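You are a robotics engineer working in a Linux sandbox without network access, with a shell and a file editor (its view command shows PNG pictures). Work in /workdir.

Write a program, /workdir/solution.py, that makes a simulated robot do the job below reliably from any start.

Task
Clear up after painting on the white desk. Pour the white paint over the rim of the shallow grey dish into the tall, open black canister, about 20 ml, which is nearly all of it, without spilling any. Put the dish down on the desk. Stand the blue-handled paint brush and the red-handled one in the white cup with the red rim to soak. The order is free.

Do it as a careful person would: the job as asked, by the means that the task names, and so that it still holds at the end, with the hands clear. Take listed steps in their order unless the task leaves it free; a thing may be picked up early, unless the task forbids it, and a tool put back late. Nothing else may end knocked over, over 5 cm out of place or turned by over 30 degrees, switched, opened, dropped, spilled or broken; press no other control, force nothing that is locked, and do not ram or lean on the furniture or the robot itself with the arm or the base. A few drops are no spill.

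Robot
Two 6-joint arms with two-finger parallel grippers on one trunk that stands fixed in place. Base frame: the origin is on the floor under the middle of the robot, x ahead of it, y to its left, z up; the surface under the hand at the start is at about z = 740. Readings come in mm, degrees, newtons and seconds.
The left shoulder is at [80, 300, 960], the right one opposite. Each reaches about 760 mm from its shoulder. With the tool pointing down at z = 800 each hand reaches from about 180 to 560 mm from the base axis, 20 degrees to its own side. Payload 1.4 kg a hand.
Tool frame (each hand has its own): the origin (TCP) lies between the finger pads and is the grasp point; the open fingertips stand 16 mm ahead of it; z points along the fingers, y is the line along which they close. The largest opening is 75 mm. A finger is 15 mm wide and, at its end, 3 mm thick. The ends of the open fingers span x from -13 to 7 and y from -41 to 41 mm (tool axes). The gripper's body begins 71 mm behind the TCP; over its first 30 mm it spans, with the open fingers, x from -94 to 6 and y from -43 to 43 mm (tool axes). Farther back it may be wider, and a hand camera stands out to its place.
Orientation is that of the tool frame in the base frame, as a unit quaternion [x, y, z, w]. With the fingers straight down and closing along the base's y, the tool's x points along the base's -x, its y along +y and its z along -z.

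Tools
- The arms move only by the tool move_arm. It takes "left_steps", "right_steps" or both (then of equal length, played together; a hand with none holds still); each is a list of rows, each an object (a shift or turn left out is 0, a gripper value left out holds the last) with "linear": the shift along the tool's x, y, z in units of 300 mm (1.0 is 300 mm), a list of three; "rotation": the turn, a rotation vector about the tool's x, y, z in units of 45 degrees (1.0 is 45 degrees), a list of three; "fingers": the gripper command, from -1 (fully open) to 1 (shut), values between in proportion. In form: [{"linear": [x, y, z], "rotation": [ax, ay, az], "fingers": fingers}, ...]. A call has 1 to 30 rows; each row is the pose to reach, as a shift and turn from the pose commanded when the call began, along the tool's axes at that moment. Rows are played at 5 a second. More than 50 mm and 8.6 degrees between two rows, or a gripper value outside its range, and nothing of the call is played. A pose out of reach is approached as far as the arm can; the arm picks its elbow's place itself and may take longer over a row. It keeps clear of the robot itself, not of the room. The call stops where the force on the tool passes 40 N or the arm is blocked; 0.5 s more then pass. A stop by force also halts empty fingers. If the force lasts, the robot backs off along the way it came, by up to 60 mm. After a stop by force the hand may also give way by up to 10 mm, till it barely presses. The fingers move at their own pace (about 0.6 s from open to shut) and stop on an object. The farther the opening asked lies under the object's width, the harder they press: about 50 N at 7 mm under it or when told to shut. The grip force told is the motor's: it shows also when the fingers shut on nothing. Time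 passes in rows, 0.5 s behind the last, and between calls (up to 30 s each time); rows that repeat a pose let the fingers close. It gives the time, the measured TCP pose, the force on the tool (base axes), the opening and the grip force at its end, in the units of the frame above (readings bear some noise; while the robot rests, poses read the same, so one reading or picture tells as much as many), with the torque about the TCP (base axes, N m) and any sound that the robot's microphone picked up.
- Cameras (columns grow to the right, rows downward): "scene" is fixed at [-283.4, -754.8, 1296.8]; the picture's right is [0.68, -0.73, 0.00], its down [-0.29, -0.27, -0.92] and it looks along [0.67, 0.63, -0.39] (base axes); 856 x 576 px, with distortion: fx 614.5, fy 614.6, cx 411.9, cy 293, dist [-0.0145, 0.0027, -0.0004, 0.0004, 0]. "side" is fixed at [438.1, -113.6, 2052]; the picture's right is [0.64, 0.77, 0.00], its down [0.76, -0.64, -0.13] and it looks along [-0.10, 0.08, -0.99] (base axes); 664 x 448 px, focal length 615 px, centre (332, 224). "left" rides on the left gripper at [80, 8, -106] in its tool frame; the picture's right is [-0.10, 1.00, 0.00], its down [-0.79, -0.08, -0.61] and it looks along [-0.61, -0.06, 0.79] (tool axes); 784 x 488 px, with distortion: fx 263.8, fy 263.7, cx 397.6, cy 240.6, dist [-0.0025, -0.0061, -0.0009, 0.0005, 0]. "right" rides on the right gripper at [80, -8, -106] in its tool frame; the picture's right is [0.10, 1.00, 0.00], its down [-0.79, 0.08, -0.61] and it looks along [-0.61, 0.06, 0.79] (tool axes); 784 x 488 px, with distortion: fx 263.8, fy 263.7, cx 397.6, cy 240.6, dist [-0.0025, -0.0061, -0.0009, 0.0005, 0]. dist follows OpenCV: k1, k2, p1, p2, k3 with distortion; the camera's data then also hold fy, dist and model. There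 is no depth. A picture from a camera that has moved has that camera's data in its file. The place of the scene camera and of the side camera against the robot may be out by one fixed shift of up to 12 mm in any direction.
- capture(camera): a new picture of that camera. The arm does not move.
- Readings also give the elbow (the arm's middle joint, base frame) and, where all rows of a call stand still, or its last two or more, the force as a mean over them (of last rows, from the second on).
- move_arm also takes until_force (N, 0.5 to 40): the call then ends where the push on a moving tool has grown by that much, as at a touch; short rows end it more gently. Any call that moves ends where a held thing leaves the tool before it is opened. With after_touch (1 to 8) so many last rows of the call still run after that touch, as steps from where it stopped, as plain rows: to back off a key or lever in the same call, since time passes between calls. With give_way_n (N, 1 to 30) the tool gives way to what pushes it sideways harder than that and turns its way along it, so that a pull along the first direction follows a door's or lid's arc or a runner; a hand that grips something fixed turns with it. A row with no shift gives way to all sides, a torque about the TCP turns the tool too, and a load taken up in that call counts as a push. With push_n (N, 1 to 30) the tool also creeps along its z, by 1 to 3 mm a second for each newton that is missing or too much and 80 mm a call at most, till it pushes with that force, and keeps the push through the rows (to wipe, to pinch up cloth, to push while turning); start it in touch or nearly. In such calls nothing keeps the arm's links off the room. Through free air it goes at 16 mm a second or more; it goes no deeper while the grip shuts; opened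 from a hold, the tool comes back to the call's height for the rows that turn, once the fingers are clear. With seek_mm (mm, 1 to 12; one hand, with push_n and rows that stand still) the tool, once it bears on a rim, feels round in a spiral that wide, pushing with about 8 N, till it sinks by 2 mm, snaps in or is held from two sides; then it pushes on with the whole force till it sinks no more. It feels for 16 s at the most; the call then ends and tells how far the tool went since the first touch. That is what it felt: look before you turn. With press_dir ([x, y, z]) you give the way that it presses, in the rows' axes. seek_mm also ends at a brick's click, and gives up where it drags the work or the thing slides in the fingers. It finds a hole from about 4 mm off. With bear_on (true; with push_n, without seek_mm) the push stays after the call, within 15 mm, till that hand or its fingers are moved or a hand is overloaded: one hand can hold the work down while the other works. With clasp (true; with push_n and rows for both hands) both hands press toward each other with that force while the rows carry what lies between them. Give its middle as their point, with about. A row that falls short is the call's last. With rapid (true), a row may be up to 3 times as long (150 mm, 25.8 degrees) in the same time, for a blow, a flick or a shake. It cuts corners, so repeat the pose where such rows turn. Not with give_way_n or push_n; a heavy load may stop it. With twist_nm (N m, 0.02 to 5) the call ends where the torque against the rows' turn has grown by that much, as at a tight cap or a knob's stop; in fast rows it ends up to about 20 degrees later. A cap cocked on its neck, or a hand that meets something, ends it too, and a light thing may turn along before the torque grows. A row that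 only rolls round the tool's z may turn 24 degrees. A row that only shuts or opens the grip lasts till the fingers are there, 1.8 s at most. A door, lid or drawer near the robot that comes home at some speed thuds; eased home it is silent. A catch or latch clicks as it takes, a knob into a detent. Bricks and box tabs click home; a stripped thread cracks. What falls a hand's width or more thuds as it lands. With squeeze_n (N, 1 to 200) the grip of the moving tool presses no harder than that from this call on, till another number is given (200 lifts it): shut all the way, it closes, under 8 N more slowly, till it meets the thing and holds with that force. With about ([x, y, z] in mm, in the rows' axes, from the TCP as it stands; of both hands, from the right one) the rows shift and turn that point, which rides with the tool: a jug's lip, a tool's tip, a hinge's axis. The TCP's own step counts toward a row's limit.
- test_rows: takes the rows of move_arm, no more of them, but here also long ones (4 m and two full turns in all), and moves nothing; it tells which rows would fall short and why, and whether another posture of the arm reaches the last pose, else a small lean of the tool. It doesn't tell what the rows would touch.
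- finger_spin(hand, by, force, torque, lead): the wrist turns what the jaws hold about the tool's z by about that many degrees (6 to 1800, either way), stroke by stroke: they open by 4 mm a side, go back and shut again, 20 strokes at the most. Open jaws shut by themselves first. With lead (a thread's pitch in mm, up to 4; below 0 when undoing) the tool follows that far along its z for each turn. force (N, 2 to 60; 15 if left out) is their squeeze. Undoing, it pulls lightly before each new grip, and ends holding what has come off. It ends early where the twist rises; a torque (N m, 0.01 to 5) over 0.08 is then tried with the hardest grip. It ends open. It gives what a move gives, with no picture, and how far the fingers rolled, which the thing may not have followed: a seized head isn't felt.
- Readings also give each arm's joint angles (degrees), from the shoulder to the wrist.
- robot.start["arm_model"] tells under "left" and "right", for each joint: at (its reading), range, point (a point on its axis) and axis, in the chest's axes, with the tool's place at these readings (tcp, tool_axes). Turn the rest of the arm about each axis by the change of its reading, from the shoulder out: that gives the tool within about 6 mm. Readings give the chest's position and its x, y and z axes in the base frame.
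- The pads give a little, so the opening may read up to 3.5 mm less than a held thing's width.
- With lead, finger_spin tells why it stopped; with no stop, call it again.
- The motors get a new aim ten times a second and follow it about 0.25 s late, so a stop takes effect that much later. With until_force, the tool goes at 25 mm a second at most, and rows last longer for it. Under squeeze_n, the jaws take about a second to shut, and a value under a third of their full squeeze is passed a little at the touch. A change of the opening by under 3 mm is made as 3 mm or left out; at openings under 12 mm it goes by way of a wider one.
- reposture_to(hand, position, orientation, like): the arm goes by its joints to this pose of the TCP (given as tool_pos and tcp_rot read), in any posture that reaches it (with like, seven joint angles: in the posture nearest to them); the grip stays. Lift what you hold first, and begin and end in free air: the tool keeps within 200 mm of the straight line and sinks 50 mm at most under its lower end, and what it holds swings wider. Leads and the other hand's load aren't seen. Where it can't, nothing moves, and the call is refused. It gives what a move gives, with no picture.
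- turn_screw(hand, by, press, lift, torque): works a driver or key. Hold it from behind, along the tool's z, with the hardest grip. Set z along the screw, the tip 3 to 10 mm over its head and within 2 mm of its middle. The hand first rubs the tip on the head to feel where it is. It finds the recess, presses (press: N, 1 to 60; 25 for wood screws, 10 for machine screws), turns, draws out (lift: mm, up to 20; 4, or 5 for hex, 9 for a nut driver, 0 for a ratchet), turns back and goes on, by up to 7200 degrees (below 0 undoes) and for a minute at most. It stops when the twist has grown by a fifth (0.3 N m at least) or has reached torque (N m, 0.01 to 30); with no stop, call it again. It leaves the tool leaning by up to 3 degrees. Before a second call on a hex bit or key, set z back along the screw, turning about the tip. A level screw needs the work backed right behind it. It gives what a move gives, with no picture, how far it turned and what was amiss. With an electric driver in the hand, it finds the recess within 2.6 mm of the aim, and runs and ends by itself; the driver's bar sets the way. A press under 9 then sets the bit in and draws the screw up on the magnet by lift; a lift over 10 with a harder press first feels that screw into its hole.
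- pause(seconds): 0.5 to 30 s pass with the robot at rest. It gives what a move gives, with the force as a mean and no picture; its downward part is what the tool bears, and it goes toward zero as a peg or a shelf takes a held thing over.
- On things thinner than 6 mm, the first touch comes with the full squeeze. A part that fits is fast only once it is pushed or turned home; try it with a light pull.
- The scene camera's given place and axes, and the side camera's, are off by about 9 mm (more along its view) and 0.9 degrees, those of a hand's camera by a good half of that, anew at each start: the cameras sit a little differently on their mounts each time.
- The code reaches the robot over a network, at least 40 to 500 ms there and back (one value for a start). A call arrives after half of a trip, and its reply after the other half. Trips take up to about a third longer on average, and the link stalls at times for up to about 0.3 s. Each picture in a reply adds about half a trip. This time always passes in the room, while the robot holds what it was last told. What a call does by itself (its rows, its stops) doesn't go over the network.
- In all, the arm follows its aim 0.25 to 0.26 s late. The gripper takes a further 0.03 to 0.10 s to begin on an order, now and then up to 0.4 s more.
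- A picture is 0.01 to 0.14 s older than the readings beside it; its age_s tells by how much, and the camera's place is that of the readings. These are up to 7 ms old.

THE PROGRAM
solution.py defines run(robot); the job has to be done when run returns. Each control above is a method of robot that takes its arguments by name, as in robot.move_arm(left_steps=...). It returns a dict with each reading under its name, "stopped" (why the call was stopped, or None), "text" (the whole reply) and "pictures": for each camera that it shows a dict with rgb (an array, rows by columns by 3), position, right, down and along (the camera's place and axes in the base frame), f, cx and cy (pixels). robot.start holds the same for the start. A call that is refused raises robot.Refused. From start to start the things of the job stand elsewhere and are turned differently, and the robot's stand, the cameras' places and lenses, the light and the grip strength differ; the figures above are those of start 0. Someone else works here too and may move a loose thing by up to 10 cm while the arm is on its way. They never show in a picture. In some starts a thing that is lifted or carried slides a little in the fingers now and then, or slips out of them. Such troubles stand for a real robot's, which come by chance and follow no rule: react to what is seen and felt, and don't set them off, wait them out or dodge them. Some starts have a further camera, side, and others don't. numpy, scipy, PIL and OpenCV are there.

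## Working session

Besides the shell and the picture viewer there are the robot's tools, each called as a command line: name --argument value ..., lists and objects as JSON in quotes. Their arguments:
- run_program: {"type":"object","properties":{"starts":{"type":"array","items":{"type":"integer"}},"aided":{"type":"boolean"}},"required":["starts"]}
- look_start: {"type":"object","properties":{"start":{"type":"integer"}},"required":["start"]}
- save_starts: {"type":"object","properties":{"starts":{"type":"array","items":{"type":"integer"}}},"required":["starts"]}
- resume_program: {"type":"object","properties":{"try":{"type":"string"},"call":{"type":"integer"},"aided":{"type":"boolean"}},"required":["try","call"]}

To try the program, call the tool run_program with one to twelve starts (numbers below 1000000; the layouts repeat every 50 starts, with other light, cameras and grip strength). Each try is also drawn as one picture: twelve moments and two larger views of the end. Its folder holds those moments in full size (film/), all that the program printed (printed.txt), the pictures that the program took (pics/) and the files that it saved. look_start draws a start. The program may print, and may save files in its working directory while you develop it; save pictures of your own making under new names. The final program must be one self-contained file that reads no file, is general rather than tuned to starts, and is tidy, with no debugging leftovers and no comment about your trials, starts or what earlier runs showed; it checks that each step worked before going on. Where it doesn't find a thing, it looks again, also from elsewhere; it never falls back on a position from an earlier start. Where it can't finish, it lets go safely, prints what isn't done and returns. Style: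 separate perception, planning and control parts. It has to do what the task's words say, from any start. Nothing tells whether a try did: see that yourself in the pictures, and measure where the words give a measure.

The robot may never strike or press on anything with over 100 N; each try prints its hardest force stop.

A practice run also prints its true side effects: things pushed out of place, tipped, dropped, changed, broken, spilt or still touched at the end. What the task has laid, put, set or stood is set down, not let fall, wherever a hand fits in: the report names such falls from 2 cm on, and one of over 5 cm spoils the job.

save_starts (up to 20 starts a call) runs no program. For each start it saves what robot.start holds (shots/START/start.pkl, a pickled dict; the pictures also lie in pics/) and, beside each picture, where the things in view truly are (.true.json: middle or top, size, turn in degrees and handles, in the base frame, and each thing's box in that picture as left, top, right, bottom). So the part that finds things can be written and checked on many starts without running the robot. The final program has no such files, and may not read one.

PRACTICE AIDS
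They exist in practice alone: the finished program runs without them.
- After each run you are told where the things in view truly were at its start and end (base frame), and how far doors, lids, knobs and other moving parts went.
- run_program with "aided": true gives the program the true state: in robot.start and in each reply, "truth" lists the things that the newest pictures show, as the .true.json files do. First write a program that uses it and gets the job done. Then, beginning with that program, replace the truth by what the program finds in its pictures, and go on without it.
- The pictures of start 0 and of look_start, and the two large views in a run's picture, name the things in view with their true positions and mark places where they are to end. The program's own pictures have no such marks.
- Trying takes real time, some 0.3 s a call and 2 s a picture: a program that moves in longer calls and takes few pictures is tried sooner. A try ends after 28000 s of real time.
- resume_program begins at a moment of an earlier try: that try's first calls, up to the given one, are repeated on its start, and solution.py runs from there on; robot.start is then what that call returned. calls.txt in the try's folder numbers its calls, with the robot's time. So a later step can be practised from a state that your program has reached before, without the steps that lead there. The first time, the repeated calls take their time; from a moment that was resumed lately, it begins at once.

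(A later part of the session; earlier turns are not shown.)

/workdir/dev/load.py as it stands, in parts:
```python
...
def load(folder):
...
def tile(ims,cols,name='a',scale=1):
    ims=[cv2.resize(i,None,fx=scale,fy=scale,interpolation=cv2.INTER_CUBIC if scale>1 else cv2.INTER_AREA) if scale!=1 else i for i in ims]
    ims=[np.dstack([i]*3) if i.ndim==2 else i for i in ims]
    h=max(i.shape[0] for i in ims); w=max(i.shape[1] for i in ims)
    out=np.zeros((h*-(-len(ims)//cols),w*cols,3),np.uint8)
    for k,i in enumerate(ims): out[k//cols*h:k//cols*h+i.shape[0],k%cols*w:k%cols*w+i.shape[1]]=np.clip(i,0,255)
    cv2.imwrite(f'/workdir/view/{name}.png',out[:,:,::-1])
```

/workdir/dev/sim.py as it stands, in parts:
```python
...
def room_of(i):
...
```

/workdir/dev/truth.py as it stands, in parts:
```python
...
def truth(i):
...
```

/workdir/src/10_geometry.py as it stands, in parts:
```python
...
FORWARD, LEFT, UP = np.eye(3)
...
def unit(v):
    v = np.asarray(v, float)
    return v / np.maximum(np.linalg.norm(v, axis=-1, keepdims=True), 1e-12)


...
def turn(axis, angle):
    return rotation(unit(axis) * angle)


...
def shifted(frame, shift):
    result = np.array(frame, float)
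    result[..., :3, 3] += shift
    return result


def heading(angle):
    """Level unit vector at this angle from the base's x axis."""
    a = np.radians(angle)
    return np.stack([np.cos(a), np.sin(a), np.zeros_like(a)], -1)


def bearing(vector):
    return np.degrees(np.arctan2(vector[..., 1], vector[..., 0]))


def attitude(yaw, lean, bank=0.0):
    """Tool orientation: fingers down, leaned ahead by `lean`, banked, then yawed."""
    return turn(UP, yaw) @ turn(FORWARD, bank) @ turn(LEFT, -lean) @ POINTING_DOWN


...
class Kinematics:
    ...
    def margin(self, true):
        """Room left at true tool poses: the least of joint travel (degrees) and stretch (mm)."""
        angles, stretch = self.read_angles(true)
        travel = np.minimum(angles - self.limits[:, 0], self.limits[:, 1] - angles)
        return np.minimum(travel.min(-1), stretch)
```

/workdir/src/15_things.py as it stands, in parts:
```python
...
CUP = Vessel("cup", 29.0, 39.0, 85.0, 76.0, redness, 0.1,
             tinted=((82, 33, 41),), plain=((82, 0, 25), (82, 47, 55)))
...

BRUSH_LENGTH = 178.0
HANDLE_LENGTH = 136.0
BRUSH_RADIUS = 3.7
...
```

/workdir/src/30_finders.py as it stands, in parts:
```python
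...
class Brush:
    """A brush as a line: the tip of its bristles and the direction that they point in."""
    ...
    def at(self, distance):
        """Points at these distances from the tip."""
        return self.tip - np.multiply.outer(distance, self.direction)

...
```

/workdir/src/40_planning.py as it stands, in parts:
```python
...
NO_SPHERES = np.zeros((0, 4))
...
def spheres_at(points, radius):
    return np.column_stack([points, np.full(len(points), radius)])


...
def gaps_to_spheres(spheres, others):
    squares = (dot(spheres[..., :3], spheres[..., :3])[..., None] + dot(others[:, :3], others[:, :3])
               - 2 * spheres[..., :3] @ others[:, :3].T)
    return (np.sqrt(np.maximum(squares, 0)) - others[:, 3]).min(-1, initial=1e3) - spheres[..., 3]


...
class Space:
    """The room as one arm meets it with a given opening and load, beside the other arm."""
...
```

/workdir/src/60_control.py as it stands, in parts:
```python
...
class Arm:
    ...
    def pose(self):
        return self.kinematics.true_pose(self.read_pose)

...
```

```bash
cd /workdir && cat src/40_planning.py src/45_pour_plan.py src/60_control.py
```

```text
# ======================================================================================
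# Planning: free space, routes and viewpoints
# ======================================================================================

class Trouble(Exception):
    """A step can't be planned or didn't work as planned."""


NO_SPHERES = np.zeros((0, 4))
ARM_GAP = 45.0


def spheres_at(points, radius):
    return np.column_stack([points, np.full(len(points), radius)])


def gaps_to_posts(spheres, posts):
    """Distance of each sphere from the nearest upright post (x, y, radius, top)."""
    aside = np.hypot(spheres[..., None, 0] - posts[:, 0], spheres[..., None, 1] - posts[:, 1]) - posts[:, 2]
    above = spheres[..., None, 2] - posts[:, 3]
    gaps = np.where((aside > 0) & (above > 0), np.hypot(aside, above), np.maximum(aside, above))
    return gaps.min(-1, initial=1e3) - spheres[..., 3]


def gaps_to_spheres(spheres, others):
    squares = (dot(spheres[..., :3], spheres[..., :3])[..., None] + dot(others[:, :3], others[:, :3])
               - 2 * spheres[..., :3] @ others[:, :3].T)
    return (np.sqrt(np.maximum(squares, 0)) - others[:, 3]).min(-1, initial=1e3) - spheres[..., 3]


def arm_spheres(kinematics, tools, opening, load=NO_SPHERES):
    """For each tool pose: spheres round the load, the hand, the wrist and the arm's links."""
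    local = np.vstack([load, hand_spheres(opening)])
    hand = local[:, :3] @ np.swapaxes(tools[:, :3, :3], 1, 2) + tools[:, None, :3, 3]
    angles = kinematics.solve(tools)[0]
    shoulder, elbow, knuckle, wrist = np.moveaxis(kinematics.forward(angles)[1], 1, 0)
    motor = wrist + 55 * np.cross(unit(wrist - knuckle), np.cross(UP, heading(angles[:, 0])))
    links = [wrist, motor] + [a + share * (b - a) for a, b in ((knuckle, elbow), (elbow, shoulder))
                              for share in (0.0, 0.2, 0.4, 0.6, 0.8)]
    radii = np.r_[local[:, 3], np.full(len(links), 40.0)]
    centres = np.concatenate([hand, np.stack(links, 1)], 1)
    return np.concatenate([centres, np.broadcast_to(radii[:, None], (len(tools), len(radii), 1))], 2)


class Room:
    """Where the things on the desk were last seen."""

    def __init__(self):
        self.clutter = np.zeros((0, 4))
        self.places = {}
        self.lying = {}
        self.standing = {}

    def posts(self, without=()):
        rows = [(*place[:2], vessel.radius, DESK + vessel.height)
                for vessel, place in self.places.items() if vessel not in without]
        return np.vstack([self.clutter, *rows])

    def brush_spheres(self):
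        return np.vstack([NO_SPHERES] + [spheres_at(brush.at(np.arange(80, BRUSH_LENGTH + 1, 7.0)), 5.0)
                                         for brush in self.standing.values()])


class Space:
    """The room as one arm meets it with a given opening and load, beside the other arm."""

    def __init__(self, kinematics, room, opening, load=NO_SPHERES, without=(), other_arm=NO_SPHERES):
        self.kinematics, self.opening, self.load, self.other_arm = kinematics, opening, load, other_arm
        self.posts, self.brushes = room.posts(without), room.brush_spheres()

    def freedom(self, tools):
        """At each tool pose, the mm left to the nearest thing, to the other arm or to a limit."""
        tools = np.array(tools)
        result = 2 * self.kinematics.margin(tools.reshape(-1, 4, 4))
        within = result > -20
        spheres = arm_spheres(self.kinematics, tools.reshape(-1, 4, 4)[within], self.opening, self.load)
        body = spheres[:, len(self.load) + 2:]
        result[within] = np.min([result[within],
                                 gaps_to_posts(spheres, self.posts).min(1),
                                 gaps_to_spheres(spheres, self.brushes).min(1),
                                 gaps_to_spheres(spheres, self.other_arm).min(1) - ARM_GAP,
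                                 (body[..., 2] - body[..., 3]).min(1) - DESK], 0)
        return result.reshape(tools.shape[:-2])

    def swing(self, start, goal):
        """Poses along the way on which all joints turn evenly."""
        first, last = self.kinematics.solve(np.array([start, goal]))[0]
        shares = np.linspace(0, 1, 2 + int(np.abs(last - first).max() / 2.5))
        path = self.kinematics.forward(first + shares[:, None] * (last - first))[0]
        return np.array([start, *path[1:-1], goal])

    def route(self, start, goal, level=False):
        """A free path: up, across and down. With `level` the tool crosses on a straight line."""
        def lifted(tool, height, draw):
            back = -draw * heading(bearing(tool[:3, 3] - self.kinematics.base))
            return shifted(tool, max(height - tool[2, 3], 0) * (UP + back))

        ends = self.freedom([start, goal])
        best, best_spare = None, -12.0
        for lift, draw in itertools.product(range(0, 330, 35), (0.0, 0.5, 1.2)):
            a, b = (lifted(end, min(start[2, 3], goal[2, 3]) + lift, draw) for end in (start, goal))
            across = densify([a, b]) if level else self.swing(a, b)
            path = np.concatenate([densify([start, a])[:-1], across, densify([b, goal])[1:]])
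            needed = np.min([np.full(len(path), 22.0)] + [
                room + 0.15 * np.linalg.norm(path[:, :3, 3] - end[:3, 3], axis=1)
                for room, end in zip(ends, (start, goal))], 0)
            limits = 2 * self.kinematics.margin(path)
            freedom = self.freedom(path)
            spare = np.where(freedom >= limits, freedom - np.minimum(needed, 3), freedom - needed).min()
            if spare > -2:
                return path
            if spare > best_spare and freedom.min() > min(4, *ends):
                best, best_spare = path, spare
        if best is None:
            raise Trouble("there is no free way for the arm")
        return best


def plan_views(space, sample, targets, liking):
    """Tool poses from which the hand's camera sees the target points, the best first.

    `sample` is any picture of that camera at the present opening; `liking` rates eye points.
    """
    outward = np.sign(space.kinematics.base[1])
    turns = [attitude(-outward * yaw, lean) for yaw in range(-30, 101, 26) for lean in (5, 25, 45, 65)]
    spots = corners(range(280, 581, 60), outward * np.arange(-80, 401, 60), (890, 950, 1010))
    tools = np.array([pose(matrix, spot) for matrix in turns for spot in spots])
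    tools = tools[space.kinematics.margin(tools) > 8]
    eyes = (tools @ sample.mount)[:, :3, 3]
    local = (targets - tools[:, None, :3, 3]) @ tools[:, :3, :3]
    open_view = cv2.erode(np.float32(~sample.hidden), np.ones((31, 31)), borderValue=0)
    visible = read_pixels(open_view, sample.project(transform(sample.tool, local))) > 0.5
    rating = liking(eyes) - np.abs(np.linalg.norm(eyes - targets.mean(0), axis=1) - 230) / 100
    chosen = np.argsort(-8 * visible.mean(1) - rating)[:500]
    chosen = chosen[space.freedom(tools[chosen]) > 25][:120]
    sights = targets[:, None] + np.linspace(0.1, 0.9, 12)[:, None] * (eyes[chosen, None, None] - targets[:, None])
    sights = np.concatenate([sights, np.zeros(sights.shape[:-1] + (1,))], -1)
    clear = np.minimum(gaps_to_posts(sights, space.posts), gaps_to_spheres(sights, space.other_arm)).min(2) > 0
    return tools[chosen[np.argsort(-8 * (visible[chosen] & clear).mean(1) - rating[chosen])]]


# ======================================================================================
# Planning: the dish
# ======================================================================================

DISH_OPENING = 20.0
DISH_PINCH = np.array([3.0, 0.0, 11.0])     # the point between the pads that meets the wall
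PINCH_HEIGHT = 13.0
WALL_FLARE = 5.0
HOVER = 55.0
FULL_TILT = 75.0
RIM_GAP = 13.0


def dish_grip(side, lean):
    """Tool pose in the dish's frame for a pinch on the wall at its left (1) or right (-1)."""
    matrix = attitude(0, lean, -side * WALL_FLARE)
    return pose(matrix, np.array([0, side * (DISH.radius - 2), PINCH_HEIGHT]) - matrix @ DISH_PINCH)


def dish_spheres(grip):
    points = np.vstack([(DISH.radius - 8) * heading(np.arange(0, 360, 15)), 18 * heading(np.arange(0, 360, 72))])
    return spheres_at(transform(inverse(grip), points + UP * DISH.height / 2), 9.5)


@dataclass
class Pour:
    """A way to pour: the level dish's yaw, and the bearing of its lip in its own frame."""

    yaw: float
    lip: float

    def dish_at(self, canister, tilt):
        """Pose of the dish at a tilt, with its lip just over the canister's mouth."""
        towards = heading(self.yaw + self.lip)
        matrix = turn(np.cross(UP, towards), tilt) @ turn(UP, self.yaw)
        height = CANISTER.height + RIM_GAP + DISH.height * np.cos(np.radians(tilt))
        lip = DISH.radius * heading(self.lip) + DISH.height * UP
        return pose(matrix, canister - 4 * towards + height * UP - matrix @ lip)

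    def tools(self, canister, grip, tilts):
        return np.array([self.dish_at(canister, tilt) @ grip for tilt in tilts])


def plan_pour(space, canister, grip):
    """The best way to pour with this grip, and its merit."""
    opposite = bearing(-transform(grip, DISH_PINCH))
    ahead = bearing(canister - space.kinematics.base)
    ways = [Pour(ahead + yaw, opposite + lip) for yaw in range(-75, 76, 15) for lip in range(-45, 46, 15)]
    freedom = space.freedom([way.tools(canister, grip, np.linspace(0, FULL_TILT, 5)) for way in ways]).min(1)
    merit = np.minimum(freedom, 30) - [abs(way.lip - opposite) / 8 + abs(way.yaw - ahead) / 30 for way in ways]
    merit[freedom < 3] -= 100
    return ways[merit.argmax()], merit.max()


def plan_dish_stand(space, place, grip):
    """The best pose of the standing dish for this grip (its yaw is free), and its merit."""
    yaws = np.arange(-100, 101, 10)
    stands = [pose(turn(UP, bearing(place - space.kinematics.base) + yaw), place) for yaw in yaws]
    freedom = space.freedom([[shifted(stand @ grip, lift * UP) for lift in (0, 30, 70, 120, 180)]
                             for stand in stands]).min(1)
    merit = np.minimum(freedom, 18) - np.abs(yaws) / 25
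    merit[freedom < 5] -= 100
    return stands[merit.argmax()], merit.max()


def plan_dish_pick(kinematics, room):
    """The grip with which an arm can best both lift the dish and pour: (merit, grip, stand)."""
    options = []
    for side, lean in itertools.product((1, -1), (10, 20, 30, 38, 45)):
        grip = dish_grip(side, lean)
        stand, lifting = plan_dish_stand(Space(kinematics, room, DISH_OPENING, without=(DISH,)),
                                         room.places[DISH], grip)
        pouring = plan_pour(Space(kinematics, room, 3.0, without=(DISH,)), room.places[CANISTER], grip)[1]
        options.append((lifting + pouring - abs(lean - 25) / 10, grip, stand))
    return max(options, key=lambda option: option[0])


# ======================================================================================
# Control
# ======================================================================================

BRISK = (36.0, 7.0)      # top speeds, in mm and degrees a row
STEADY = (16.0, 3.5)
GENTLE = (7.0, 2.0)


class Arm:
    """One arm with its camera. Poses that go in and come out are true ones, not readings."""

    def __init__(self, robot, side):
        self.robot, self.side = robot, side
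        self.outward = 1.0 if side == "left" else -1.0
        self.reading = robot.start
        self.kinematics = Kinematics(robot.start["arm_model"][side], np.array(robot.start["chest position"]))
        self.mount = inverse(self.read_pose) @ Picture.stated_pose(robot.start["pictures"][side])
        self.aim = self.read_pose

    @property
    def read_pose(self):
        return pose(Rotation.from_quat(self.reading[self.side + "_tcp_rot"]).as_matrix(),
                    self.reading[self.side + "_tool_pos"])

    @property
    def pose(self):
        return self.kinematics.true_pose(self.read_pose)

    @property
    def opening(self):
        return self.reading[self.side + "_width"]

    def play(self, aims, opening=None, **options):
        """Plays one call of rows through these read poses; tells why it stopped, or None."""
        fingers = {} if opening is None else {"fingers": 1 - 2 * opening / FULL_OPENING}
        rows = [{"linear": (step[:3, 3] / 300).tolist(), "rotation": (rotation_vector(step[:3, :3]) / 45).tolist(),
                 **fingers} for step in inverse(self.aim) @ np.array(aims)]
        self.reading = self.robot.move_arm(**{self.side + "_steps": rows}, **options)
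        stopped = self.reading["stopped"] or next(
            (str(note) for name, note in self.reading.items() if "out of reach" in name), None)
        self.aim = self.read_pose if stopped else aims[-1]
        return stopped

    def glide(self, aims, pace, **options):
        """Goes through read poses, easing in and out; tells why it stopped, or None."""
        aims = [self.aim, *aims]
        costs = [max(np.divide(distance_between(a, b), pace)) for a, b in zip(aims[:-1], aims[1:])]
        progress = np.r_[0, np.cumsum(np.maximum(costs, 1e-6))]
        calls = int(np.ceil(progress[-1] / 19))
        count = int(np.ceil(1.5 * progress[-1] / calls))
        shares = np.arange(1, count + 1) / count
        shares -= 0.5 * np.sin(2 * np.pi * shares) / (2 * np.pi)
        for call in range(calls):
            places = np.interp((call + shares) / calls * progress[-1], progress, np.arange(len(aims)))
            legs = np.minimum(places.astype(int), len(aims) - 2)
            rows = [blend(aims[leg], aims[leg + 1], [place - leg])[0] for leg, place in zip(legs, places)]
            stopped = self.play(rows + rows[-1:], **options)
            if stopped:
                return stopped
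        return None

    def follow(self, path, pace=BRISK, **options):
        """Follows a path through free air."""
        stopped = self.glide(self.kinematics.read_pose(np.array(path)), pace, **options)
        if stopped:
            raise Trouble(f"the {self.side} arm was stopped ({stopped})")

    def step_to(self, goal, pace=GENTLE, **options):
        """Makes a short move that keeps the aim's present lead over the lagging arm."""
        lead = inverse(self.read_pose) @ self.aim
        return self.glide([self.kinematics.read_pose(goal) @ lead], pace, **options)

    def settle(self, goal, tolerance=1.2, tries=3):
        """Takes up what friction leaves between the hand and its goal."""
        for _ in range(tries):
            shift, angle = distance_between(self.pose, goal)
            if (shift < tolerance and angle < tolerance) or self.step_to(goal):
                return

    def set_fingers(self, opening, **options):
        self.play([self.aim] * 3, opening, **options)

    def look(self):
        data = self.robot.capture(camera=self.side)["pictures"][self.side]
        return Picture(data, self.kinematics, self.mount, self.opening)
```

```bash
cd /workdir && cat dev/build.sh dev/p4.py dev/p6.py dev/rec.py dev/load.py dev/sim.py dev/t3.py dev/cal.py
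```

```text
#!/bin/bash
# build.sh [probe.py] : sources (+probe) + recorder ; build.sh final : sources only
cd /workdir
if [ "$1" = final ]; then cat src/*.py > solution.py; else cat src/*.py $@ dev/rec.py > solution.py; fi
python3 -m py_compile solution.py && wc -l solution.py

np.set_printoptions(suppress=True,linewidth=170,precision=1)
SURVEY=[(380,300,1010,0,15,0),(400,170,1010,-20,15,0),(390,50,1000,15,22,0),(470,80,1000,-25,20,25),(470,60,1000,-25,45,0),(400,50,1000,-75,22,0),(450,120,1000,-25,20,-25),(330,100,1000,-30,25,0)]
def P(s,x,y,z,yaw,lean,bank): return pose(attitude(s*yaw,lean,s*bank),[x,s*y,z])
def start_up(robot):
    L,R=Arm(robot,'left'),Arm(robot,'right'); C=Calibration([L.kinematics,R.kinematics],[L.mount,R.mount])
    for a in(L,R): a.follow([shifted(a.pose,[0,0,90])])
    for a in(L,R):
        for p in SURVEY: a.follow([P(a.outward,*p)]); C.add(a.look())
        a.follow([P(a.outward,*SURVEY[0])])
    C.solve_afresh()
    return L,R,C
def make_room(C):
    room=Room(); pics=list(C.pictures)
    for v in(DISH,CUP,CANISTER,LID):
        c=find_vessel(v,pics,WORK_AREA)
        if c is not None: room.places[v]=c
    posts=find_clutter(C.landmarks())
    for v,c in room.places.items(): posts=posts[np.hypot(*(posts[:,:2]-c[:2]).T)>v.radius+12]
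    room.clutter=posts; return room
def body(a): return arm_spheres(a.kinematics,a.pose[None],a.opening)[0]
def run(robot):
    L,R,C=start_up(robot); room=make_room(C)
    m,g,st=plan_dish_pick(L.kinematics,room); T=st@g
    L.set_fingers(DISH_OPENING); R.set_fingers(0)
    sp=Space(L.kinematics,room,DISH_OPENING,other_arm=body(R)); L.follow(sp.route(L.pose,shifted(T,UP*HOVER)))
    p=L.look(); C.refine(p); c=find_vessel(DISH,[p],area_around(room.places[DISH],110)); print('relook',c-room.places[DISH]); room.places[DISH]=c
    st=pose(st[:3,:3],c); T=st@g
    def observe(target,path):
        oth=arm_spheres(L.kinematics,np.array(path),20,dish_spheres(g)).reshape(-1,4)
        s=Space(R.kinematics,room,0,other_arm=oth); V=plan_views(s,R.look(),target,lambda e:0*e[:,0])
        R.follow(Space(R.kinematics,room,0,other_arm=body(L)).route(R.pose,V[0]))
    observe(c+DISH.ring(25,8),[T,shifted(T,UP*90)])
    L.follow([shifted(T,UP*18)],STEADY); L.settle(shifted(T,UP*18)); L.step_to(T); L.settle(T)
    def both(tag): L.look(); R.look(); print(tag,(L.pose[:3,3]-T[:3,3]),L.opening,L.reading['left_finger_force'],end='; ')
    both('down'); L.set_fingers(0); both('shut')
    L.step_to(shifted(T,UP*25)); both('up')
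    w,_=plan_pour(Space(L.kinematics,room,3.,without=(DISH,)),room.places[CANISTER],g); A=w.tools(room.places[CANISTER],g,[0,25,50,75])
    R.follow(Space(R.kinematics,room,0,other_arm=body(L)).route(R.pose,P(-1,*SURVEY[0])))
    L.follow(Space(L.kinematics,room,3.,dish_spheres(g),(DISH,),body(R)).route(L.pose,A[0],level=True),STEADY)
    observe(room.places[CANISTER]+CANISTER.ring(190,8),A); T=A[0]; L.settle(T); both('over')
    for t in (6,11,16,22,30,40,50,60,75,75):
        T=w.tools(room.places[CANISTER],g,[t])[0]; L.step_to(T); L.look(); R.look()
    L.follow(w.tools(room.places[CANISTER],g,[60,40,20,0]),STEADY); both('level')
    R.follow(Space(R.kinematics,room,0,other_arm=body(L)).route(R.pose,P(-1,*SURVEY[0]))); T=st@g
    L.follow(Space(L.kinematics,room,3.,dish_spheres(g),(DISH,),body(R)).route(L.pose,shifted(T,UP*20),level=True),STEADY); L.step_to(shifted(T,-2*UP)); L.set_fingers(20)
    L.follow([shifted(T,UP*70)],STEADY); L.look()
    import pickle; pickle.dump((L.kinematics.errors,R.kinematics.errors,g,st,room.places[CANISTER]),open('x.pkl','wb'))

import pickle as _pickle
class _Recorder:
    def __init__(self, robot):
        self._r = robot; self.start = robot.start; self.Refused = robot.Refused
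        self._f = open('rec.pkl', 'wb'); self._dump('start', {}, robot.start)
    def _dump(self, name, kw, r):
        r = dict(r)
        if 'pictures' in r:
            r['pictures'] = {k: {**p, 'rgb': cv2.imencode('.png', p['rgb'])[1]} for k, p in r['pictures'].items()}
        _pickle.dump((name, kw, r), self._f); self._f.flush()
    def __getattr__(self, name):
        def call(**kw):
            r = getattr(self._r, name)(**kw); self._dump(name, kw, r); return r
        return call
_run = run
def run(robot):
    _run(_Recorder(robot))
import pickle, cv2, glob, numpy as np
np.set_printoptions(suppress=True,linewidth=170,precision=1)
def load(folder):
    out=[]
    with open(folder+'/rec.pkl','rb') as f:
        while True:
            try: n,kw,r=pickle.load(f)
            except EOFError: break
            for p in r.get('pictures',{}).values(): p['rgb']=cv2.imdecode(p['rgb'],cv2.IMREAD_UNCHANGED)
            out.append((n,kw,r))
    return out
def source(g,upto='99'):
    for f in sorted(glob.glob('/workdir/src/*.py')):
        if f.split('/')[-1][:2]<=upto: exec(compile(open(f).read(),f,'exec'),g)
def tile(ims,cols,name='a',scale=1):
    ims=[cv2.resize(i,None,fx=scale,fy=scale,interpolation=cv2.INTER_CUBIC if scale>1 else cv2.INTER_AREA) if scale!=1 else i for i in ims]
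    ims=[np.dstack([i]*3) if i.ndim==2 else i for i in ims]
    h=max(i.shape[0] for i in ims); w=max(i.shape[1] for i in ims)
    out=np.zeros((h*-(-len(ims)//cols),w*cols,3),np.uint8)
    for k,i in enumerate(ims): out[k//cols*h:k//cols*h+i.shape[0],k%cols*w:k%cols*w+i.shape[1]]=np.clip(i,0,255)
    cv2.imwrite(f'/workdir/view/{name}.png',out[:,:,::-1])
import sys,time; sys.path.insert(0,'/workdir/dev')
from load import *; source(globals(),'59'); from truth import *
s0=start(0); KK={h:Kinematics(s0['arm_model'][h],np.array(s0['chest position'])) for h in('left','right')}
def room_of(i):
    T=truth(i); r=Room(); d=np.array(T['white hobby desk'][0]['top'])
    for v,n in((DISH,'mixing dish'),(CUP,'rinsing cup'),(CANISTER,'canister')): r.places[v]=np.r_[T[n][0]['centre'][:2],740.]
    r.places[LID]=d+[-80,270,0]
    P=[(146,-150,26,948),(126,-135,26,890),(166,-122,26,890),(146,-128,26,900),(35,-485,26,905)]+[(x,372,26,865) for x in range(-170,150,20)]
    r.clutter=np.array(P,float)+[d[0],d[1],0,0]
    for n,o in(('blue brush',(-59,-219)),('red brush',(21,-239))): r.lying[n]=Brush(d+[o[0],o[1]-89,3.7],np.array([0,-1.,0]))
    return r
from sim import *
for i in range(50):
    r=room_of(i); t=time.time(); o=[]
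    for h,k in KK.items():
        m,g,s=plan_dish_pick(k,r); w,pm=plan_pour(Space(k,r,3.,without=(DISH,)),r.places[CANISTER],g)
        o.append(f"{m:.0f} s{np.sign(g[1,3]):+.0f} l{np.degrees(np.arcsin(g[0,2])):.0f} y{bearing(s[:3,0]):.0f} p{w.yaw:.0f}/{w.lip:.0f}" if m>-30 else '-')
    print(i,*o,sep=' | ',end='\n' if i%2 else '     ##  ')
print(time.time()-t)
import sys,time; sys.path.insert(0,'/workdir/dev')
from load import *; source(globals(),'39'); from truth import *
STARTS=(4,6,14,40,61,72,83,99)
def survey(f,n=8,err=True):
    L=load(f); s=L[0][2]; K={};M={};S={}
    e=pickle.load(open(f+'/err.pkl','rb')) if err else None
    for i,h in enumerate(('left','right')):
        K[h]=Kinematics(s['arm_model'][h],np.array(s['chest position']))
        if err: K[h].errors=e[i]
        M[h]=inverse(pose(Rotation.from_quat(s[h+'_tcp_rot']).as_matrix(),s[h+'_tool_pos']))@Picture.stated_pose(s['pictures'][h])
        S[h]=[Picture(r['pictures'][h],K[h],M[h],75) for n_,kw,r in L if n_=='capture' and kw['camera']==h][:n]
    return L,K,M,S
```

View /workdir/start0/pics/000_scene.png

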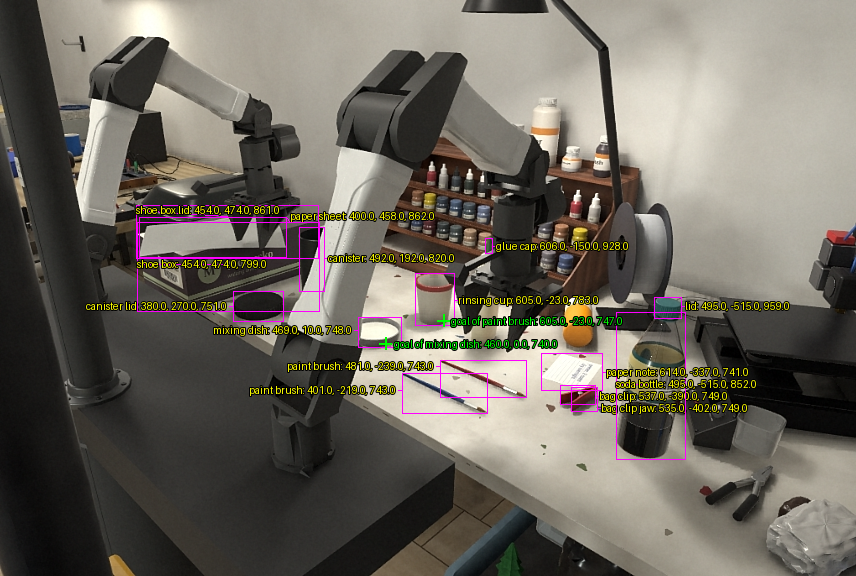

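```bash
cd /workdir && cat dev/truth.py && python3 -c "
import sys; sys.path.insert(0,'dev')
from truth import *
T=truth(0)
for k,v in T.items(): print(k,[{a:b for a,b in x.items() if a not in('box',)} for x in v][:2])
" | cut -c1-400; cat runs/008_start7/printed.txt | cut -c1-1500; ls runs
```

```text
import json, os, pickle
def truth(i):
    T={}
    for c in ['scene','side','left','right']:
        f=f'/workdir/shots/{i}/pics/000_{c}.true.json'
        if not os.path.exists(f): continue
        for t in json.load(open(f))['things']:
            T[(t['name'],tuple(t.get('centre',t.get('top'))))]=t
    out={}
    for (n,c),t in T.items(): out.setdefault(n,[]).append(t)
    return out
def start(i): return pickle.load(open(f'/workdir/shots/{i}/start.pkl','rb'))
mixing dish [{'name': 'mixing dish', 'centre': [469.0, 10.0, 748.0], 'size': [100.0, 98.0, 17.0], 'yaw': 83.0, 'tilt': 0, 'foot_top_z': [740.0, 757.0]}]
canister [{'name': 'canister', 'centre': [492.0, 192.0, 820.0], 'size': [90.0, 90.0, 160.0], 'yaw': -5.0, 'tilt': 0, 'foot_top_z': [740.0, 900.0]}]
white hobby desk [{'name': 'white hobby desk', 'top': [460.0, 0.0, 740.0], 'size': [280.0, 1100.0], 'yaw': -180.0}]
paint brush [{'name': 'paint brush', 'centre': [401.0, -219.0, 743.0], 'size': [7.0, 8.0, 178.0], 'yaw': 180.0, 'tilt': 89, 'foot_top_z': [737.0, 750.0]}, {'name': 'paint brush', 'centre': [481.0, -239.0, 743.0], 'size': [7.0, 8.0, 178.0], 'yaw': -180.0, 'tilt': 89, 'foot_top_z': [737.0, 750.0]}]
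rinsing cup [{'name': 'rinsing cup', 'centre': [605.0, -23.0, 783.0], 'size': [76.0, 74.0, 85.0], 'yaw': -111.0, 'tilt': 0, 'foot_top_z': [740.0, 825.0]}]
canister lid [{'name': 'canister lid', 'centre': [380.0, 270.0, 751.0], 'size': [100.0, 100.0, 22.0], 'yaw': -180.0, 'tilt': 0, 'foot_top_z': [740.0, 762.0]}]
paper sheet [{'name': 'paper sheet', 'centre': [400.0, 458.0, 862.0], 'corners': [[476.0, 294.0, 851.0], [581.0, 475.0, 862.0], [324.0, 623.0, 861.0], [219.0, 441.0, 859.0]], 'top_z': 864.0, 'own_corners': [[581.0, 475.0, 862.0], [324.0, 623.0, 861.0], [219.0, 441.0, 859.0], [476.0, 294.0, 851.0]], 'lies_open': 1.0}]
shoe box lid [{'name': 'shoe box lid', 'centre': [454.0, 474.0, 861.0], 'handles': [[454.0, 577.0, 862.0]], 'moves': 'turns', 'axis': [1.0, 0.0, 0.0], 'pivot': [454.0, 372.0, 862.0], 'now': -0.0, 'shut_open': [0.0, 125.0]}]
bag clip [{'name': 'bag clip', 'centre': [537.0, -390.0, 749.0], 'size': [65.0, 18.0, 18.0], 'yaw': 165.0, 'tilt': 0, 'foot_top_z': [740.0, 758.0]}]
shoe box [{'name': 'shoe box', 'centre': [454.0, 474.0, 799.0], 'size': [352.0, 205.0, 119.0], 'yaw': -180.0, 'tilt': 0, 'foot_top_z': [740.0, 859.0]}]
bag clip jaw [{'name': 'bag clip jaw', 'centre': [535.0, -402.0, 749.0], 'moves': 'turns', 'axis': [0.0, 0.0, -1.0], 'pivot': [535.0, -394.0, 749.0], 'now': -0.0, 'shut_open': [0.0, 32.0]}]
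soda bottle [{'name': 'soda bottle', 'centre': [495.0, -515.0, 852.0], 'size': [71.0, 71.0, 224.0], 'yaw': -165.0, 'tilt': 0, 'foot_top_z': [740.0, 964.0]}]
lid [{'name': 'lid', 'centre': [495.0, -515.0, 959.0], 'size': [32.0, 32.0, 16.0], 'yaw': -165.0, 'tilt': 0, 'foot_top_z': [951.0, 967.0]}]
glue cap [{'name': 'glue cap', 'centre': [606.0, -150.0, 928.0], 'size': [16.0, 16.0, 32.0], 'yaw': -162.0, 'tilt': 0, 'foot_top_z': [913.0, 944.0]}]
paper note [{'name': 'paper note', 'centre': [614.0, -337.0, 741.0], 'corners': [[571.0, -383.0, 740.0], [670.0, -365.0, 740.0], [657.0, -292.0, 740.0], [558.0, -309.0, 740.0]], 'top_z': 741.0, 'own_corners': [[657.0, -292.0, 740.0], [558.0, -309.0, 740.0], [571.0, -383.0, 740.0], [670.0, -365.0, 740.0]], 'lies_open': 1.0}]
relook [ 1.4 -1.4  0. ]
down [ 0.5 -0.8 -0.1] 20.4 0.0; shut [ 0.1 -0.8 -0.3] 3.0 51.1; up [-5.7  5.3  7. ] 3.0 51.5; over [ 0.4  0.3 -2.5] 3.0 50.9; level [ 17.1  76.  -75.6] 2.8 51.4; 
004_start0
005_start1
005_start2
005_start3
005_start4
006_start14
006_start4
006_start40
006_start6
006_start61
006_start72
006_start83
006_start99
007_start22
007_start4
008_start7
```

```bash
cd /workdir && cat > src/47_brush_plan.py <<'EOF'
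# ======================================================================================
# Planning: the brushes
# ======================================================================================

BRUSH_OPENING = 26.0
RELEASE_OPENING = 44.0
BRUSH_PINCH = np.array([-1.5, 0.0, 12.3])   # where the handle's axis passes between the pads
BRUSH_LEAN = 25.0
GRIP_DISTANCE = 124.0                       # from the tip of the bristles
HELD_DIRECTION = turn(LEFT, -BRUSH_LEAN) @ FORWARD
HELD_BRUSH = Brush(BRUSH_PINCH + GRIP_DISTANCE * HELD_DIRECTION, HELD_DIRECTION)    # in the tool frame


def brush_spheres(brush, start=0.0):
    return spheres_at(brush.at(np.arange(start, BRUSH_LENGTH + 1, 7.0)), 5.0)


def plan_brush_pick(space, brush):
    """The best tool pose to pinch a lying brush, and its merit.

    To gain reach the tool may bank a little, or stand askew: the closing pads then turn the brush.
    """
    choices = list(itertools.product(range(-40, 41, 10), range(-20, 21, 5)))
    matrices = [attitude(bearing(-brush.direction) + skew, -BRUSH_LEAN, bank) for skew, bank in choices]
    tools = np.array([pose(matrix, brush.at(GRIP_DISTANCE) - matrix @ BRUSH_PINCH) for matrix in matrices])
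    freedom = space.freedom([shifted(tools, lift * UP) for lift in (6, 35, 70)]).min(0)
    merit = np.minimum(freedom, 14) - [(skew / 16) ** 2 + (bank / 7) ** 2 for skew, bank in choices]
    merit[freedom < 3] -= 100
    return tools[merit.argmax()], merit.max()


@dataclass
class Dip:
    """A way to stand a brush in the cup: how it is to lean, and whence the hand comes."""

    tilt: float
    towards: float
    aside: float
    yaw: float

    @property
    def direction(self):
        return -turn(heading(self.towards + 90), self.tilt) @ UP

    def tips(self, cup):
        """The way of the bristles: over the cup, in its mouth, half way down and on its floor."""
        run = (CUP.height - CUP_FLOOR) * np.tan(np.radians(self.tilt))
        aside = self.aside * heading(self.towards + 90)
        floor = cup + aside + (4 - run / 2) * heading(self.towards) + (CUP_FLOOR + 2) * UP
        mouth = cup + aside + (2 + run / 4) * heading(self.towards) + CUP.height * UP
        return np.array([mouth + 25 * UP, mouth, (mouth + floor) / 2, floor])

    def tools(self, cup, held):
        def axes(direction, ahead):
            across = unit(np.cross(ahead, direction))
            return np.column_stack([direction, across, np.cross(direction, across)])

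        matrix = axes(self.direction, heading(self.yaw)) @ axes(held.direction, UP).T
        return np.array([pose(matrix, tip - matrix @ held.tip) for tip in self.tips(cup)])

    def wall_gap(self):
        """The least room between the brush and the cup's wall."""
        run = (CUP.height - CUP_FLOOR) * np.tan(np.radians(self.tilt))
        return CUP.foot_radius - 2 - BRUSH_RADIUS - np.hypot(run / 2 - 4, self.aside)


def retreat(tool):
    """The way of the opened hand from a brush that it has stood in the cup."""
    back = -unit(tool[:3, 2] * (1, 1, 0.5))
    return np.array([shifted(tool, 30 * back), shifted(tool, 65 * back), shifted(tool, 80 * back + 50 * UP)])


def plan_dip(kinematics, room, held, first):
    """The best way to stand the held brush in the cup, and its merit.

    The `first` brush is leaned away from the hand, to leave room for the next.
    """
    cup = room.places[CUP]
    ahead = bearing(cup - kinematics.base)
    dips = [Dip(tilt, ahead + towards, aside, ahead + yaw) for tilt in (14, 20, 26) for towards in range(0, 360, 30)
            for aside in (-8, 0, 8) for yaw in range(-60, 61, 20)]
    tools = np.array([dip.tools(cup, held) for dip in dips])
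    reached = kinematics.margin(tools).min(1) > 1
    if not reached.any():
        return None, -np.inf
    dips, tools = list(itertools.compress(dips, reached)), tools[reached]
    leaving = np.array([[way[-1], *retreat(way[-1])] for way in tools])
    freedom = np.minimum(Space(kinematics, room, 6.0).freedom(tools).min(1),
                         Space(kinematics, room, RELEASE_OPENING).freedom(leaving).min(1))
    shafts = brush_spheres(held)[:, :3] @ np.swapaxes(tools[..., :3, :3], 2, 3) + tools[..., None, :3, 3]
    others = np.vstack([NO_SPHERES] + [brush_spheres(brush) for brush in room.standing.values()])
    beside = gaps_to_spheres(spheres_at(shafts, 3.0), others).min((1, 2))
    merit = np.minimum(freedom, 16) + np.minimum(beside, 6) + [
        min(dip.wall_gap(), 12) - abs(dip.yaw - ahead) / 30 - abs(dip.tilt - 20) / 4
        + 4 * first * np.cos(np.radians(dip.towards - dip.yaw)) for dip in dips]
    merit[freedom < 2] -= 100
    return dips[merit.argmax()], merit.max()


EOF
python3 - <<'EOF'
import re
p='/workdir/src/40_planning.py'; s=open(p).read()
s=s.replace("    return np.column_stack([points, np.full(len(points), radius)])","    return np.concatenate([points, np.full(points.shape[:-1] + (1,), radius)], -1)")
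s=s.replace("""    sights = np.concatenate([sights, np.zeros(sights.shape[:-1] + (1,))], -1)
""","""    sights = spheres_at(sights, 0.0)
""")
open(p,'w').write(s)
p='/workdir/src/15_things.py'; s=open(p).read()
s=s.replace("BRUSH_LENGTH = 178.0","CUP_FLOOR = 6.0\nBRUSH_LENGTH = 178.0")
open(p,'w').write(s)
EOF
cat > dev/t7.py <<'EOF'
from sim import *
def fallen(dip,cup):
    h=heading(dip.towards); tip=cup-22*h+CUP_FLOOR*UP; return Brush(tip,unit(tip-(cup+31*h+85*UP)))
k=KK['right']; print(k.limits.T, k.base)
for i in range(50):
    r=room_of(i); t=time.time(); o=[]
    for n,b in r.lying.items():
        T,m=plan_brush_pick(Space(k,r,BRUSH_OPENING),b)
        o.append(f"x{b.tip[0]:.0f} {m:.0f} sk{bearing(T[:3,0])+90:.0f} b{np.degrees(np.arcsin(T[2,1])):.0f}")
    a=bearing(r.places[CUP]-k.base)
    for j in (0,1):
        d,m=plan_dip(k,r,HELD_BRUSH,j==0)
        if d is None: o.append('-'); continue
        o.append(f"{m:.0f} t{d.tilt} to{d.towards-a:.0f} a{d.aside} y{d.yaw-a:.0f}"); r.standing[j]=fallen(d,r.places[CUP])
    print(i,r.places[CUP][:2].astype(int),*o,sep=' | ')
print(time.time()-t)
EOF
cd dev && python3 t7.py
```

```text
[[-148.   -88.   -11.8  -74.2  -88.  -118. ]
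 [ 173.   118.   161.2  101.8   88.   118. ]] [  60.  -300.1  960.1]
0 | [605 -23] | x401 14 sk-0 b0 | x481 14 sk-0 b0 | 36 t14 to0 a-8 y0 | 27 t14 to0 a8 y0
1 | [590  90] | x451 14 sk-0 b0 | x531 14 sk10 b0 | 35 t20 to90 a0 y40 | 27 t20 to270 a-8 y0
2 | [574 -48] | x451 14 sk-0 b0 | x531 10 sk18 b-5 | 38 t20 to0 a0 y0 | 27 t14 to0 a-8 y0
3 | [627  25] | x451 14 sk-0 b0 | x531 14 sk10 b0 | 35 t20 to90 a0 y40 | 27 t20 to270 a-8 y0
4 | [511 -29] | x401 14 sk-0 b0 | x481 14 sk-0 b0 | 38 t20 to0 a0 y0 | 27 t14 to0 a-8 y0
5 | [627  -4] | x501 14 sk-0 b0 | x581 12 sk20 b0 | 36 t20 to60 a0 y0 | 27 t20 to240 a8 y0
6 | [706 -32] | x501 14 sk-0 b0 | x581 14 sk10 b0 | 35 t20 to90 a0 y20 | 27 t14 to270 a8 y0
7 | [527  -2] | x401 14 sk-0 b0 | x481 14 sk-0 b0 | 38 t20 to0 a0 y0 | 27 t14 to0 a-8 y0
8 | [623  60] | x451 14 sk-0 b0 | x531 14 sk10 b0 | 35 t20 to90 a0 y20 | 27 t20 to270 a-8 y0
9 | [681 -53] | x501 14 sk-0 b0 | x581 12 sk20 b0 | 35 t20 to90 a0 y20 | 25 t14 to90 a8 y40
10 | [592 121] | x451 14 sk-0 b0 | x531 13 sk8 b-5 | 35 t20 to90 a0 y20 | 27 t20 to270 a-8 y0
11 | [608  29] | x451 14 sk-0 b0 | x531 13 sk8 b-5 | 36 t20 to60 a0 y0 | 27 t20 to240 a-8 y0
12 | [612  59] | x451 14 sk-0 b0 | x531 14 sk-0 b0 | 35 t20 to90 a0 y40 | 27 t20 to270 a8 y0
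13 | [651  13] | x451 14 sk-0 b0 | x531 14 sk10 b0 | 35 t20 to90 a0 y20 | 27 t14 to270 a-8 y0
14 | [651 -48] | x451 14 sk-0 b0 | x531 14 sk10 b0 | 36 t20 to60 a0 y0 | 26 t14 to60 a8 y0
15 | [583  30] | x451 14 sk-0 b0 | x531 13 sk8 b-5 | 36 t14 to0 a-8 y0 | 27 t14 to0 a-8 y0
16 | [597 104] | x451 14 sk-0 b0 | x531 13 sk8 b-5 | 35 t20 to90 a0 y20 | 27 t20 to270 a8 y0
17 | [623  91] | x451 14 sk-0 b0 | x531 14 sk10 b0 | 35 t20 to90 a0 y20 | 27 t20 to270 a-8 y0
18 | [606 -32] | x451 14 sk-0 b0 | x531 14 sk10 b0 | 36 t14 to0 a-8 y0 | 27 t14 to0 a-8 y0
19 | [607  69] | x451 14 sk-0 b0 | x531 14 sk10 b0 | 35 t20 to90 a0 y40 | 27 t20 to270 a-8 y0
20 | [586 -59] | x451 14 sk-0 b0 | x531 14 sk-0 b0 | 38 t20 to0 a0 y0 | 27 t14 to0 a-8 y0
21 | [705  55] | x501 14 sk-0 b0 | x581 12 sk20 b0 | 33 t20 to120 a0 y20 | 24 t20 to240 a8 y0
22 | [ 601 -107] | x451 14 sk-0 b0 | x531 13 sk8 b-5 | 38 t20 to0 a0 y0 | 27 t14 to0 a8 y0
23 | [655 -23] | x451 14 sk-0 b0 | x531 14 sk10 b0 | 35 t14 to60 a0 y20 | 26 t14 to60 a8 y0
24 | [595  14] | x451 14 sk-0 b0 | x531 14 sk10 b0 | 36 t14 to0 a-8 y0 | 27 t14 to0 a-8 y0
25 | [580 -72] | x401 14 sk-0 b0 | x481 14 sk-0 b0 | 38 t20 to0 a0 y0 | 27 t14 to0 a-8 y0
26 | [584 -82] | x401 14 sk-0 b0 | x481 14 sk-0 b0 | 38 t20 to0 a0 y0 | 27 t14 to0 a-8 y0
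27 | [541  48] | x451 14 sk-0 b0 | x531 14 sk-0 b0 | 37 t20 to30 a0 y0 | 27 t20 to210 a-8 y0
28 | [652   7] | x501 14 sk-0 b0 | x581 14 sk10 b0 | 35 t20 to90 a0 y20 | 27 t20 to270 a-8 y0
29 | [676 128] | x501 14 sk-0 b0 | x581 12 sk20 b0 | 33 t20 to120 a0 y20 | 24 t20 to240 a8 y0
30 | [617 120] | x451 14 sk-0 b0 | x531 13 sk8 b-5 | 35 t20 to90 a0 y20 | 27 t20 to270 a-8 y0
31 | [618  35] | x451 14 sk-0 b0 | x531 13 sk8 b-5 | 35 t20 to90 a0 y40 | 26 t14 to270 a-8 y-20
32 | [622  88] | x451 14 sk-0 b0 | x531 14 sk10 b0 | 35 t20 to90 a0 y20 | 27 t20 to270 a-8 y0
33 | [607  75] | x401 14 sk-0 b0 | x481 14 sk-0 b0 | 35 t20 to90 a0 y40 | 27 t20 to270 a-8 y0
34 | [663 -45] | x501 14 sk-0 b0 | x581 12 sk20 b0 | 35 t20 to90 a0 y40 | 26 t14 to240 a-8 y0
35 | [660  82] | x451 14 sk-0 b0 | x531 13 sk8 b-5 | 33 t20 to240 a0 y-40 | 26 t14 to90 a8 y0
36 | [575  92] | x451 14 sk-0 b0 | x531 13 sk8 b-5 | 36 t20 to60 a0 y0 | 27 t20 to240 a-8 y0
37 | [634  -5] | x451 14 sk-0 b0 | x531 14 sk10 b0 | 36 t20 to60 a0 y0 | 27 t14 to240 a-8 y0
38 | [656  94] | x501 14 sk10 b0 | x581 12 sk18 b-5 | 34 t20 to90 a0 y0 | 27 t20 to270 a-8 y0
39 | [662 -38] | x501 14 sk-0 b0 | x581 12 sk20 b0 | 35 t20 to90 a0 y40 | 26 t14 to270 a-8 y-20
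40 | [734  46] | x551 13 sk8 b-5 | x631 10 sk28 b-5 | 33 t20 to120 a0 y20 | 24 t20 to240 a8 y0
41 | [550 -50] | x401 14 sk-0 b0 | x481 14 sk-0 b0 | 38 t20 to0 a0 y0 | 27 t14 to0 a-8 y0
42 | [634  90] | x501 14 sk-0 b0 | x581 12 sk20 b0 | 35 t20 to90 a0 y20 | 27 t20 to270 a8 y0
43 | [541  31] | x401 14 sk-0 b0 | x481 14 sk-0 b0 | 37 t20 to30 a0 y0 | 27 t20 to210 a-8 y0
44 | [523 -35] | x401 14 sk-0 b0 | x481 12 sk20 b0 | 38 t20 to0 a0 y0 | 27 t14 to0 a-8 y0
45 | [634 -11] | x451 14 sk-0 b0 | x531 14 sk10 b0 | 36 t20 to60 a0 y0 | 27 t14 to240 a-8 y0
46 | [574 -14] | x401 14 sk-0 b0 | x481 14 sk-0 b0 | 37 t20 to30 a0 y0 | 27 t20 to210 a8 y0
47 | [599  -6] | x451 14 sk-0 b0 | x531 14 sk10 b0 | 36 t14 to0 a-8 y0 | 27 t14 to0 a8 y0
48 | [533 -91] | x451 14 sk10 b0 | x531 5 sk25 b-10 | 38 t20 to0 a0 y0 | 27 t14 to0 a-8 y0
49 | [704 -75] | x501 14 sk-0 b0 | x581 14 sk10 b0 | 35 t20 to90 a0 y20 | 25 t14 to240 a-8 y-20
0.5361571311950684
```

```bash
cd /workdir && cat dev/t6.py && rm -f view/*.png && cat > dev/t8.py <<'EOF'
import sys; sys.path.insert(0,'/workdir/dev')
from load import *
L=load('/workdir/runs/008_start7')
P=[(i,r['pictures']['left']['rgb']) for i,(n,kw,r) in enumerate(L) if n=='capture' and kw['camera']=='left'][8:]
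print([i for i,_ in P])
tile([p[60:488,180:720] for _,p in (P[0],P[1],P[3],P[4],P[8],P[10],P[11],P[12],P[14])],3,scale=0.8)
EOF
python3 dev/t8.py
```

```text
from cal import *
f='/workdir/runs/008_start7'; L,K,M,S=survey(f,err=False); eL,eR,g,st,can=pickle.load(open(f+'/x.pkl','rb')); K['left'].errors=eL; K['right'].errors=eR
def pic(i):
    h=L[i][1]['camera']; w=[r[h+'_width'] for n,k,r in L[:i] if n=='move_arm'][-1]
    return Picture(L[i][2]['pictures'][h],K[h],M[h],w)
if __name__=='__main__':
  ims=[]
  for i in (105,47):
    p=pic(i); c=find_vessel(DISH,[p],area_around(st[:3,3],50)); print(c,st[:3,3])
    if c is None: c=st[:3,3]+[3,-6,0]*np.array(i>100)
    u=p.project(c+[0,0,10]).astype(int); k=6.; R=130
    A=np.array([[k,0,-k*(u[0]-R)],[0,k,-k*(u[1]-70)]]); im=cv2.warpAffine(p.rgb,A,(1560,840),flags=cv2.INTER_CUBIC); im=(255*(im/np.percentile(im,99)).clip(0,1)**1.2).astype(np.uint8)
    for r,h,col in ((49.3,17,(0,255,0)),(46.3,17,(0,255,255)),(46.5,0,(255,0,0)),(43.5,4,(255,0,255))):
        for q in p.project(c+r*heading(np.arange(0,360,10))+h*UP)@A[:,:2].T+A[:,2]: cv2.circle(im,tuple(q.round().astype(int).tolist()),2,col,-1)
    ims.append(im[::-1,::-1])
  tile(ims,1,scale=.9)
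[40, 47, 50, 53, 63, 66, 69, 72, 75, 78, 81, 84, 87, 90, 93, 97, 105]
```

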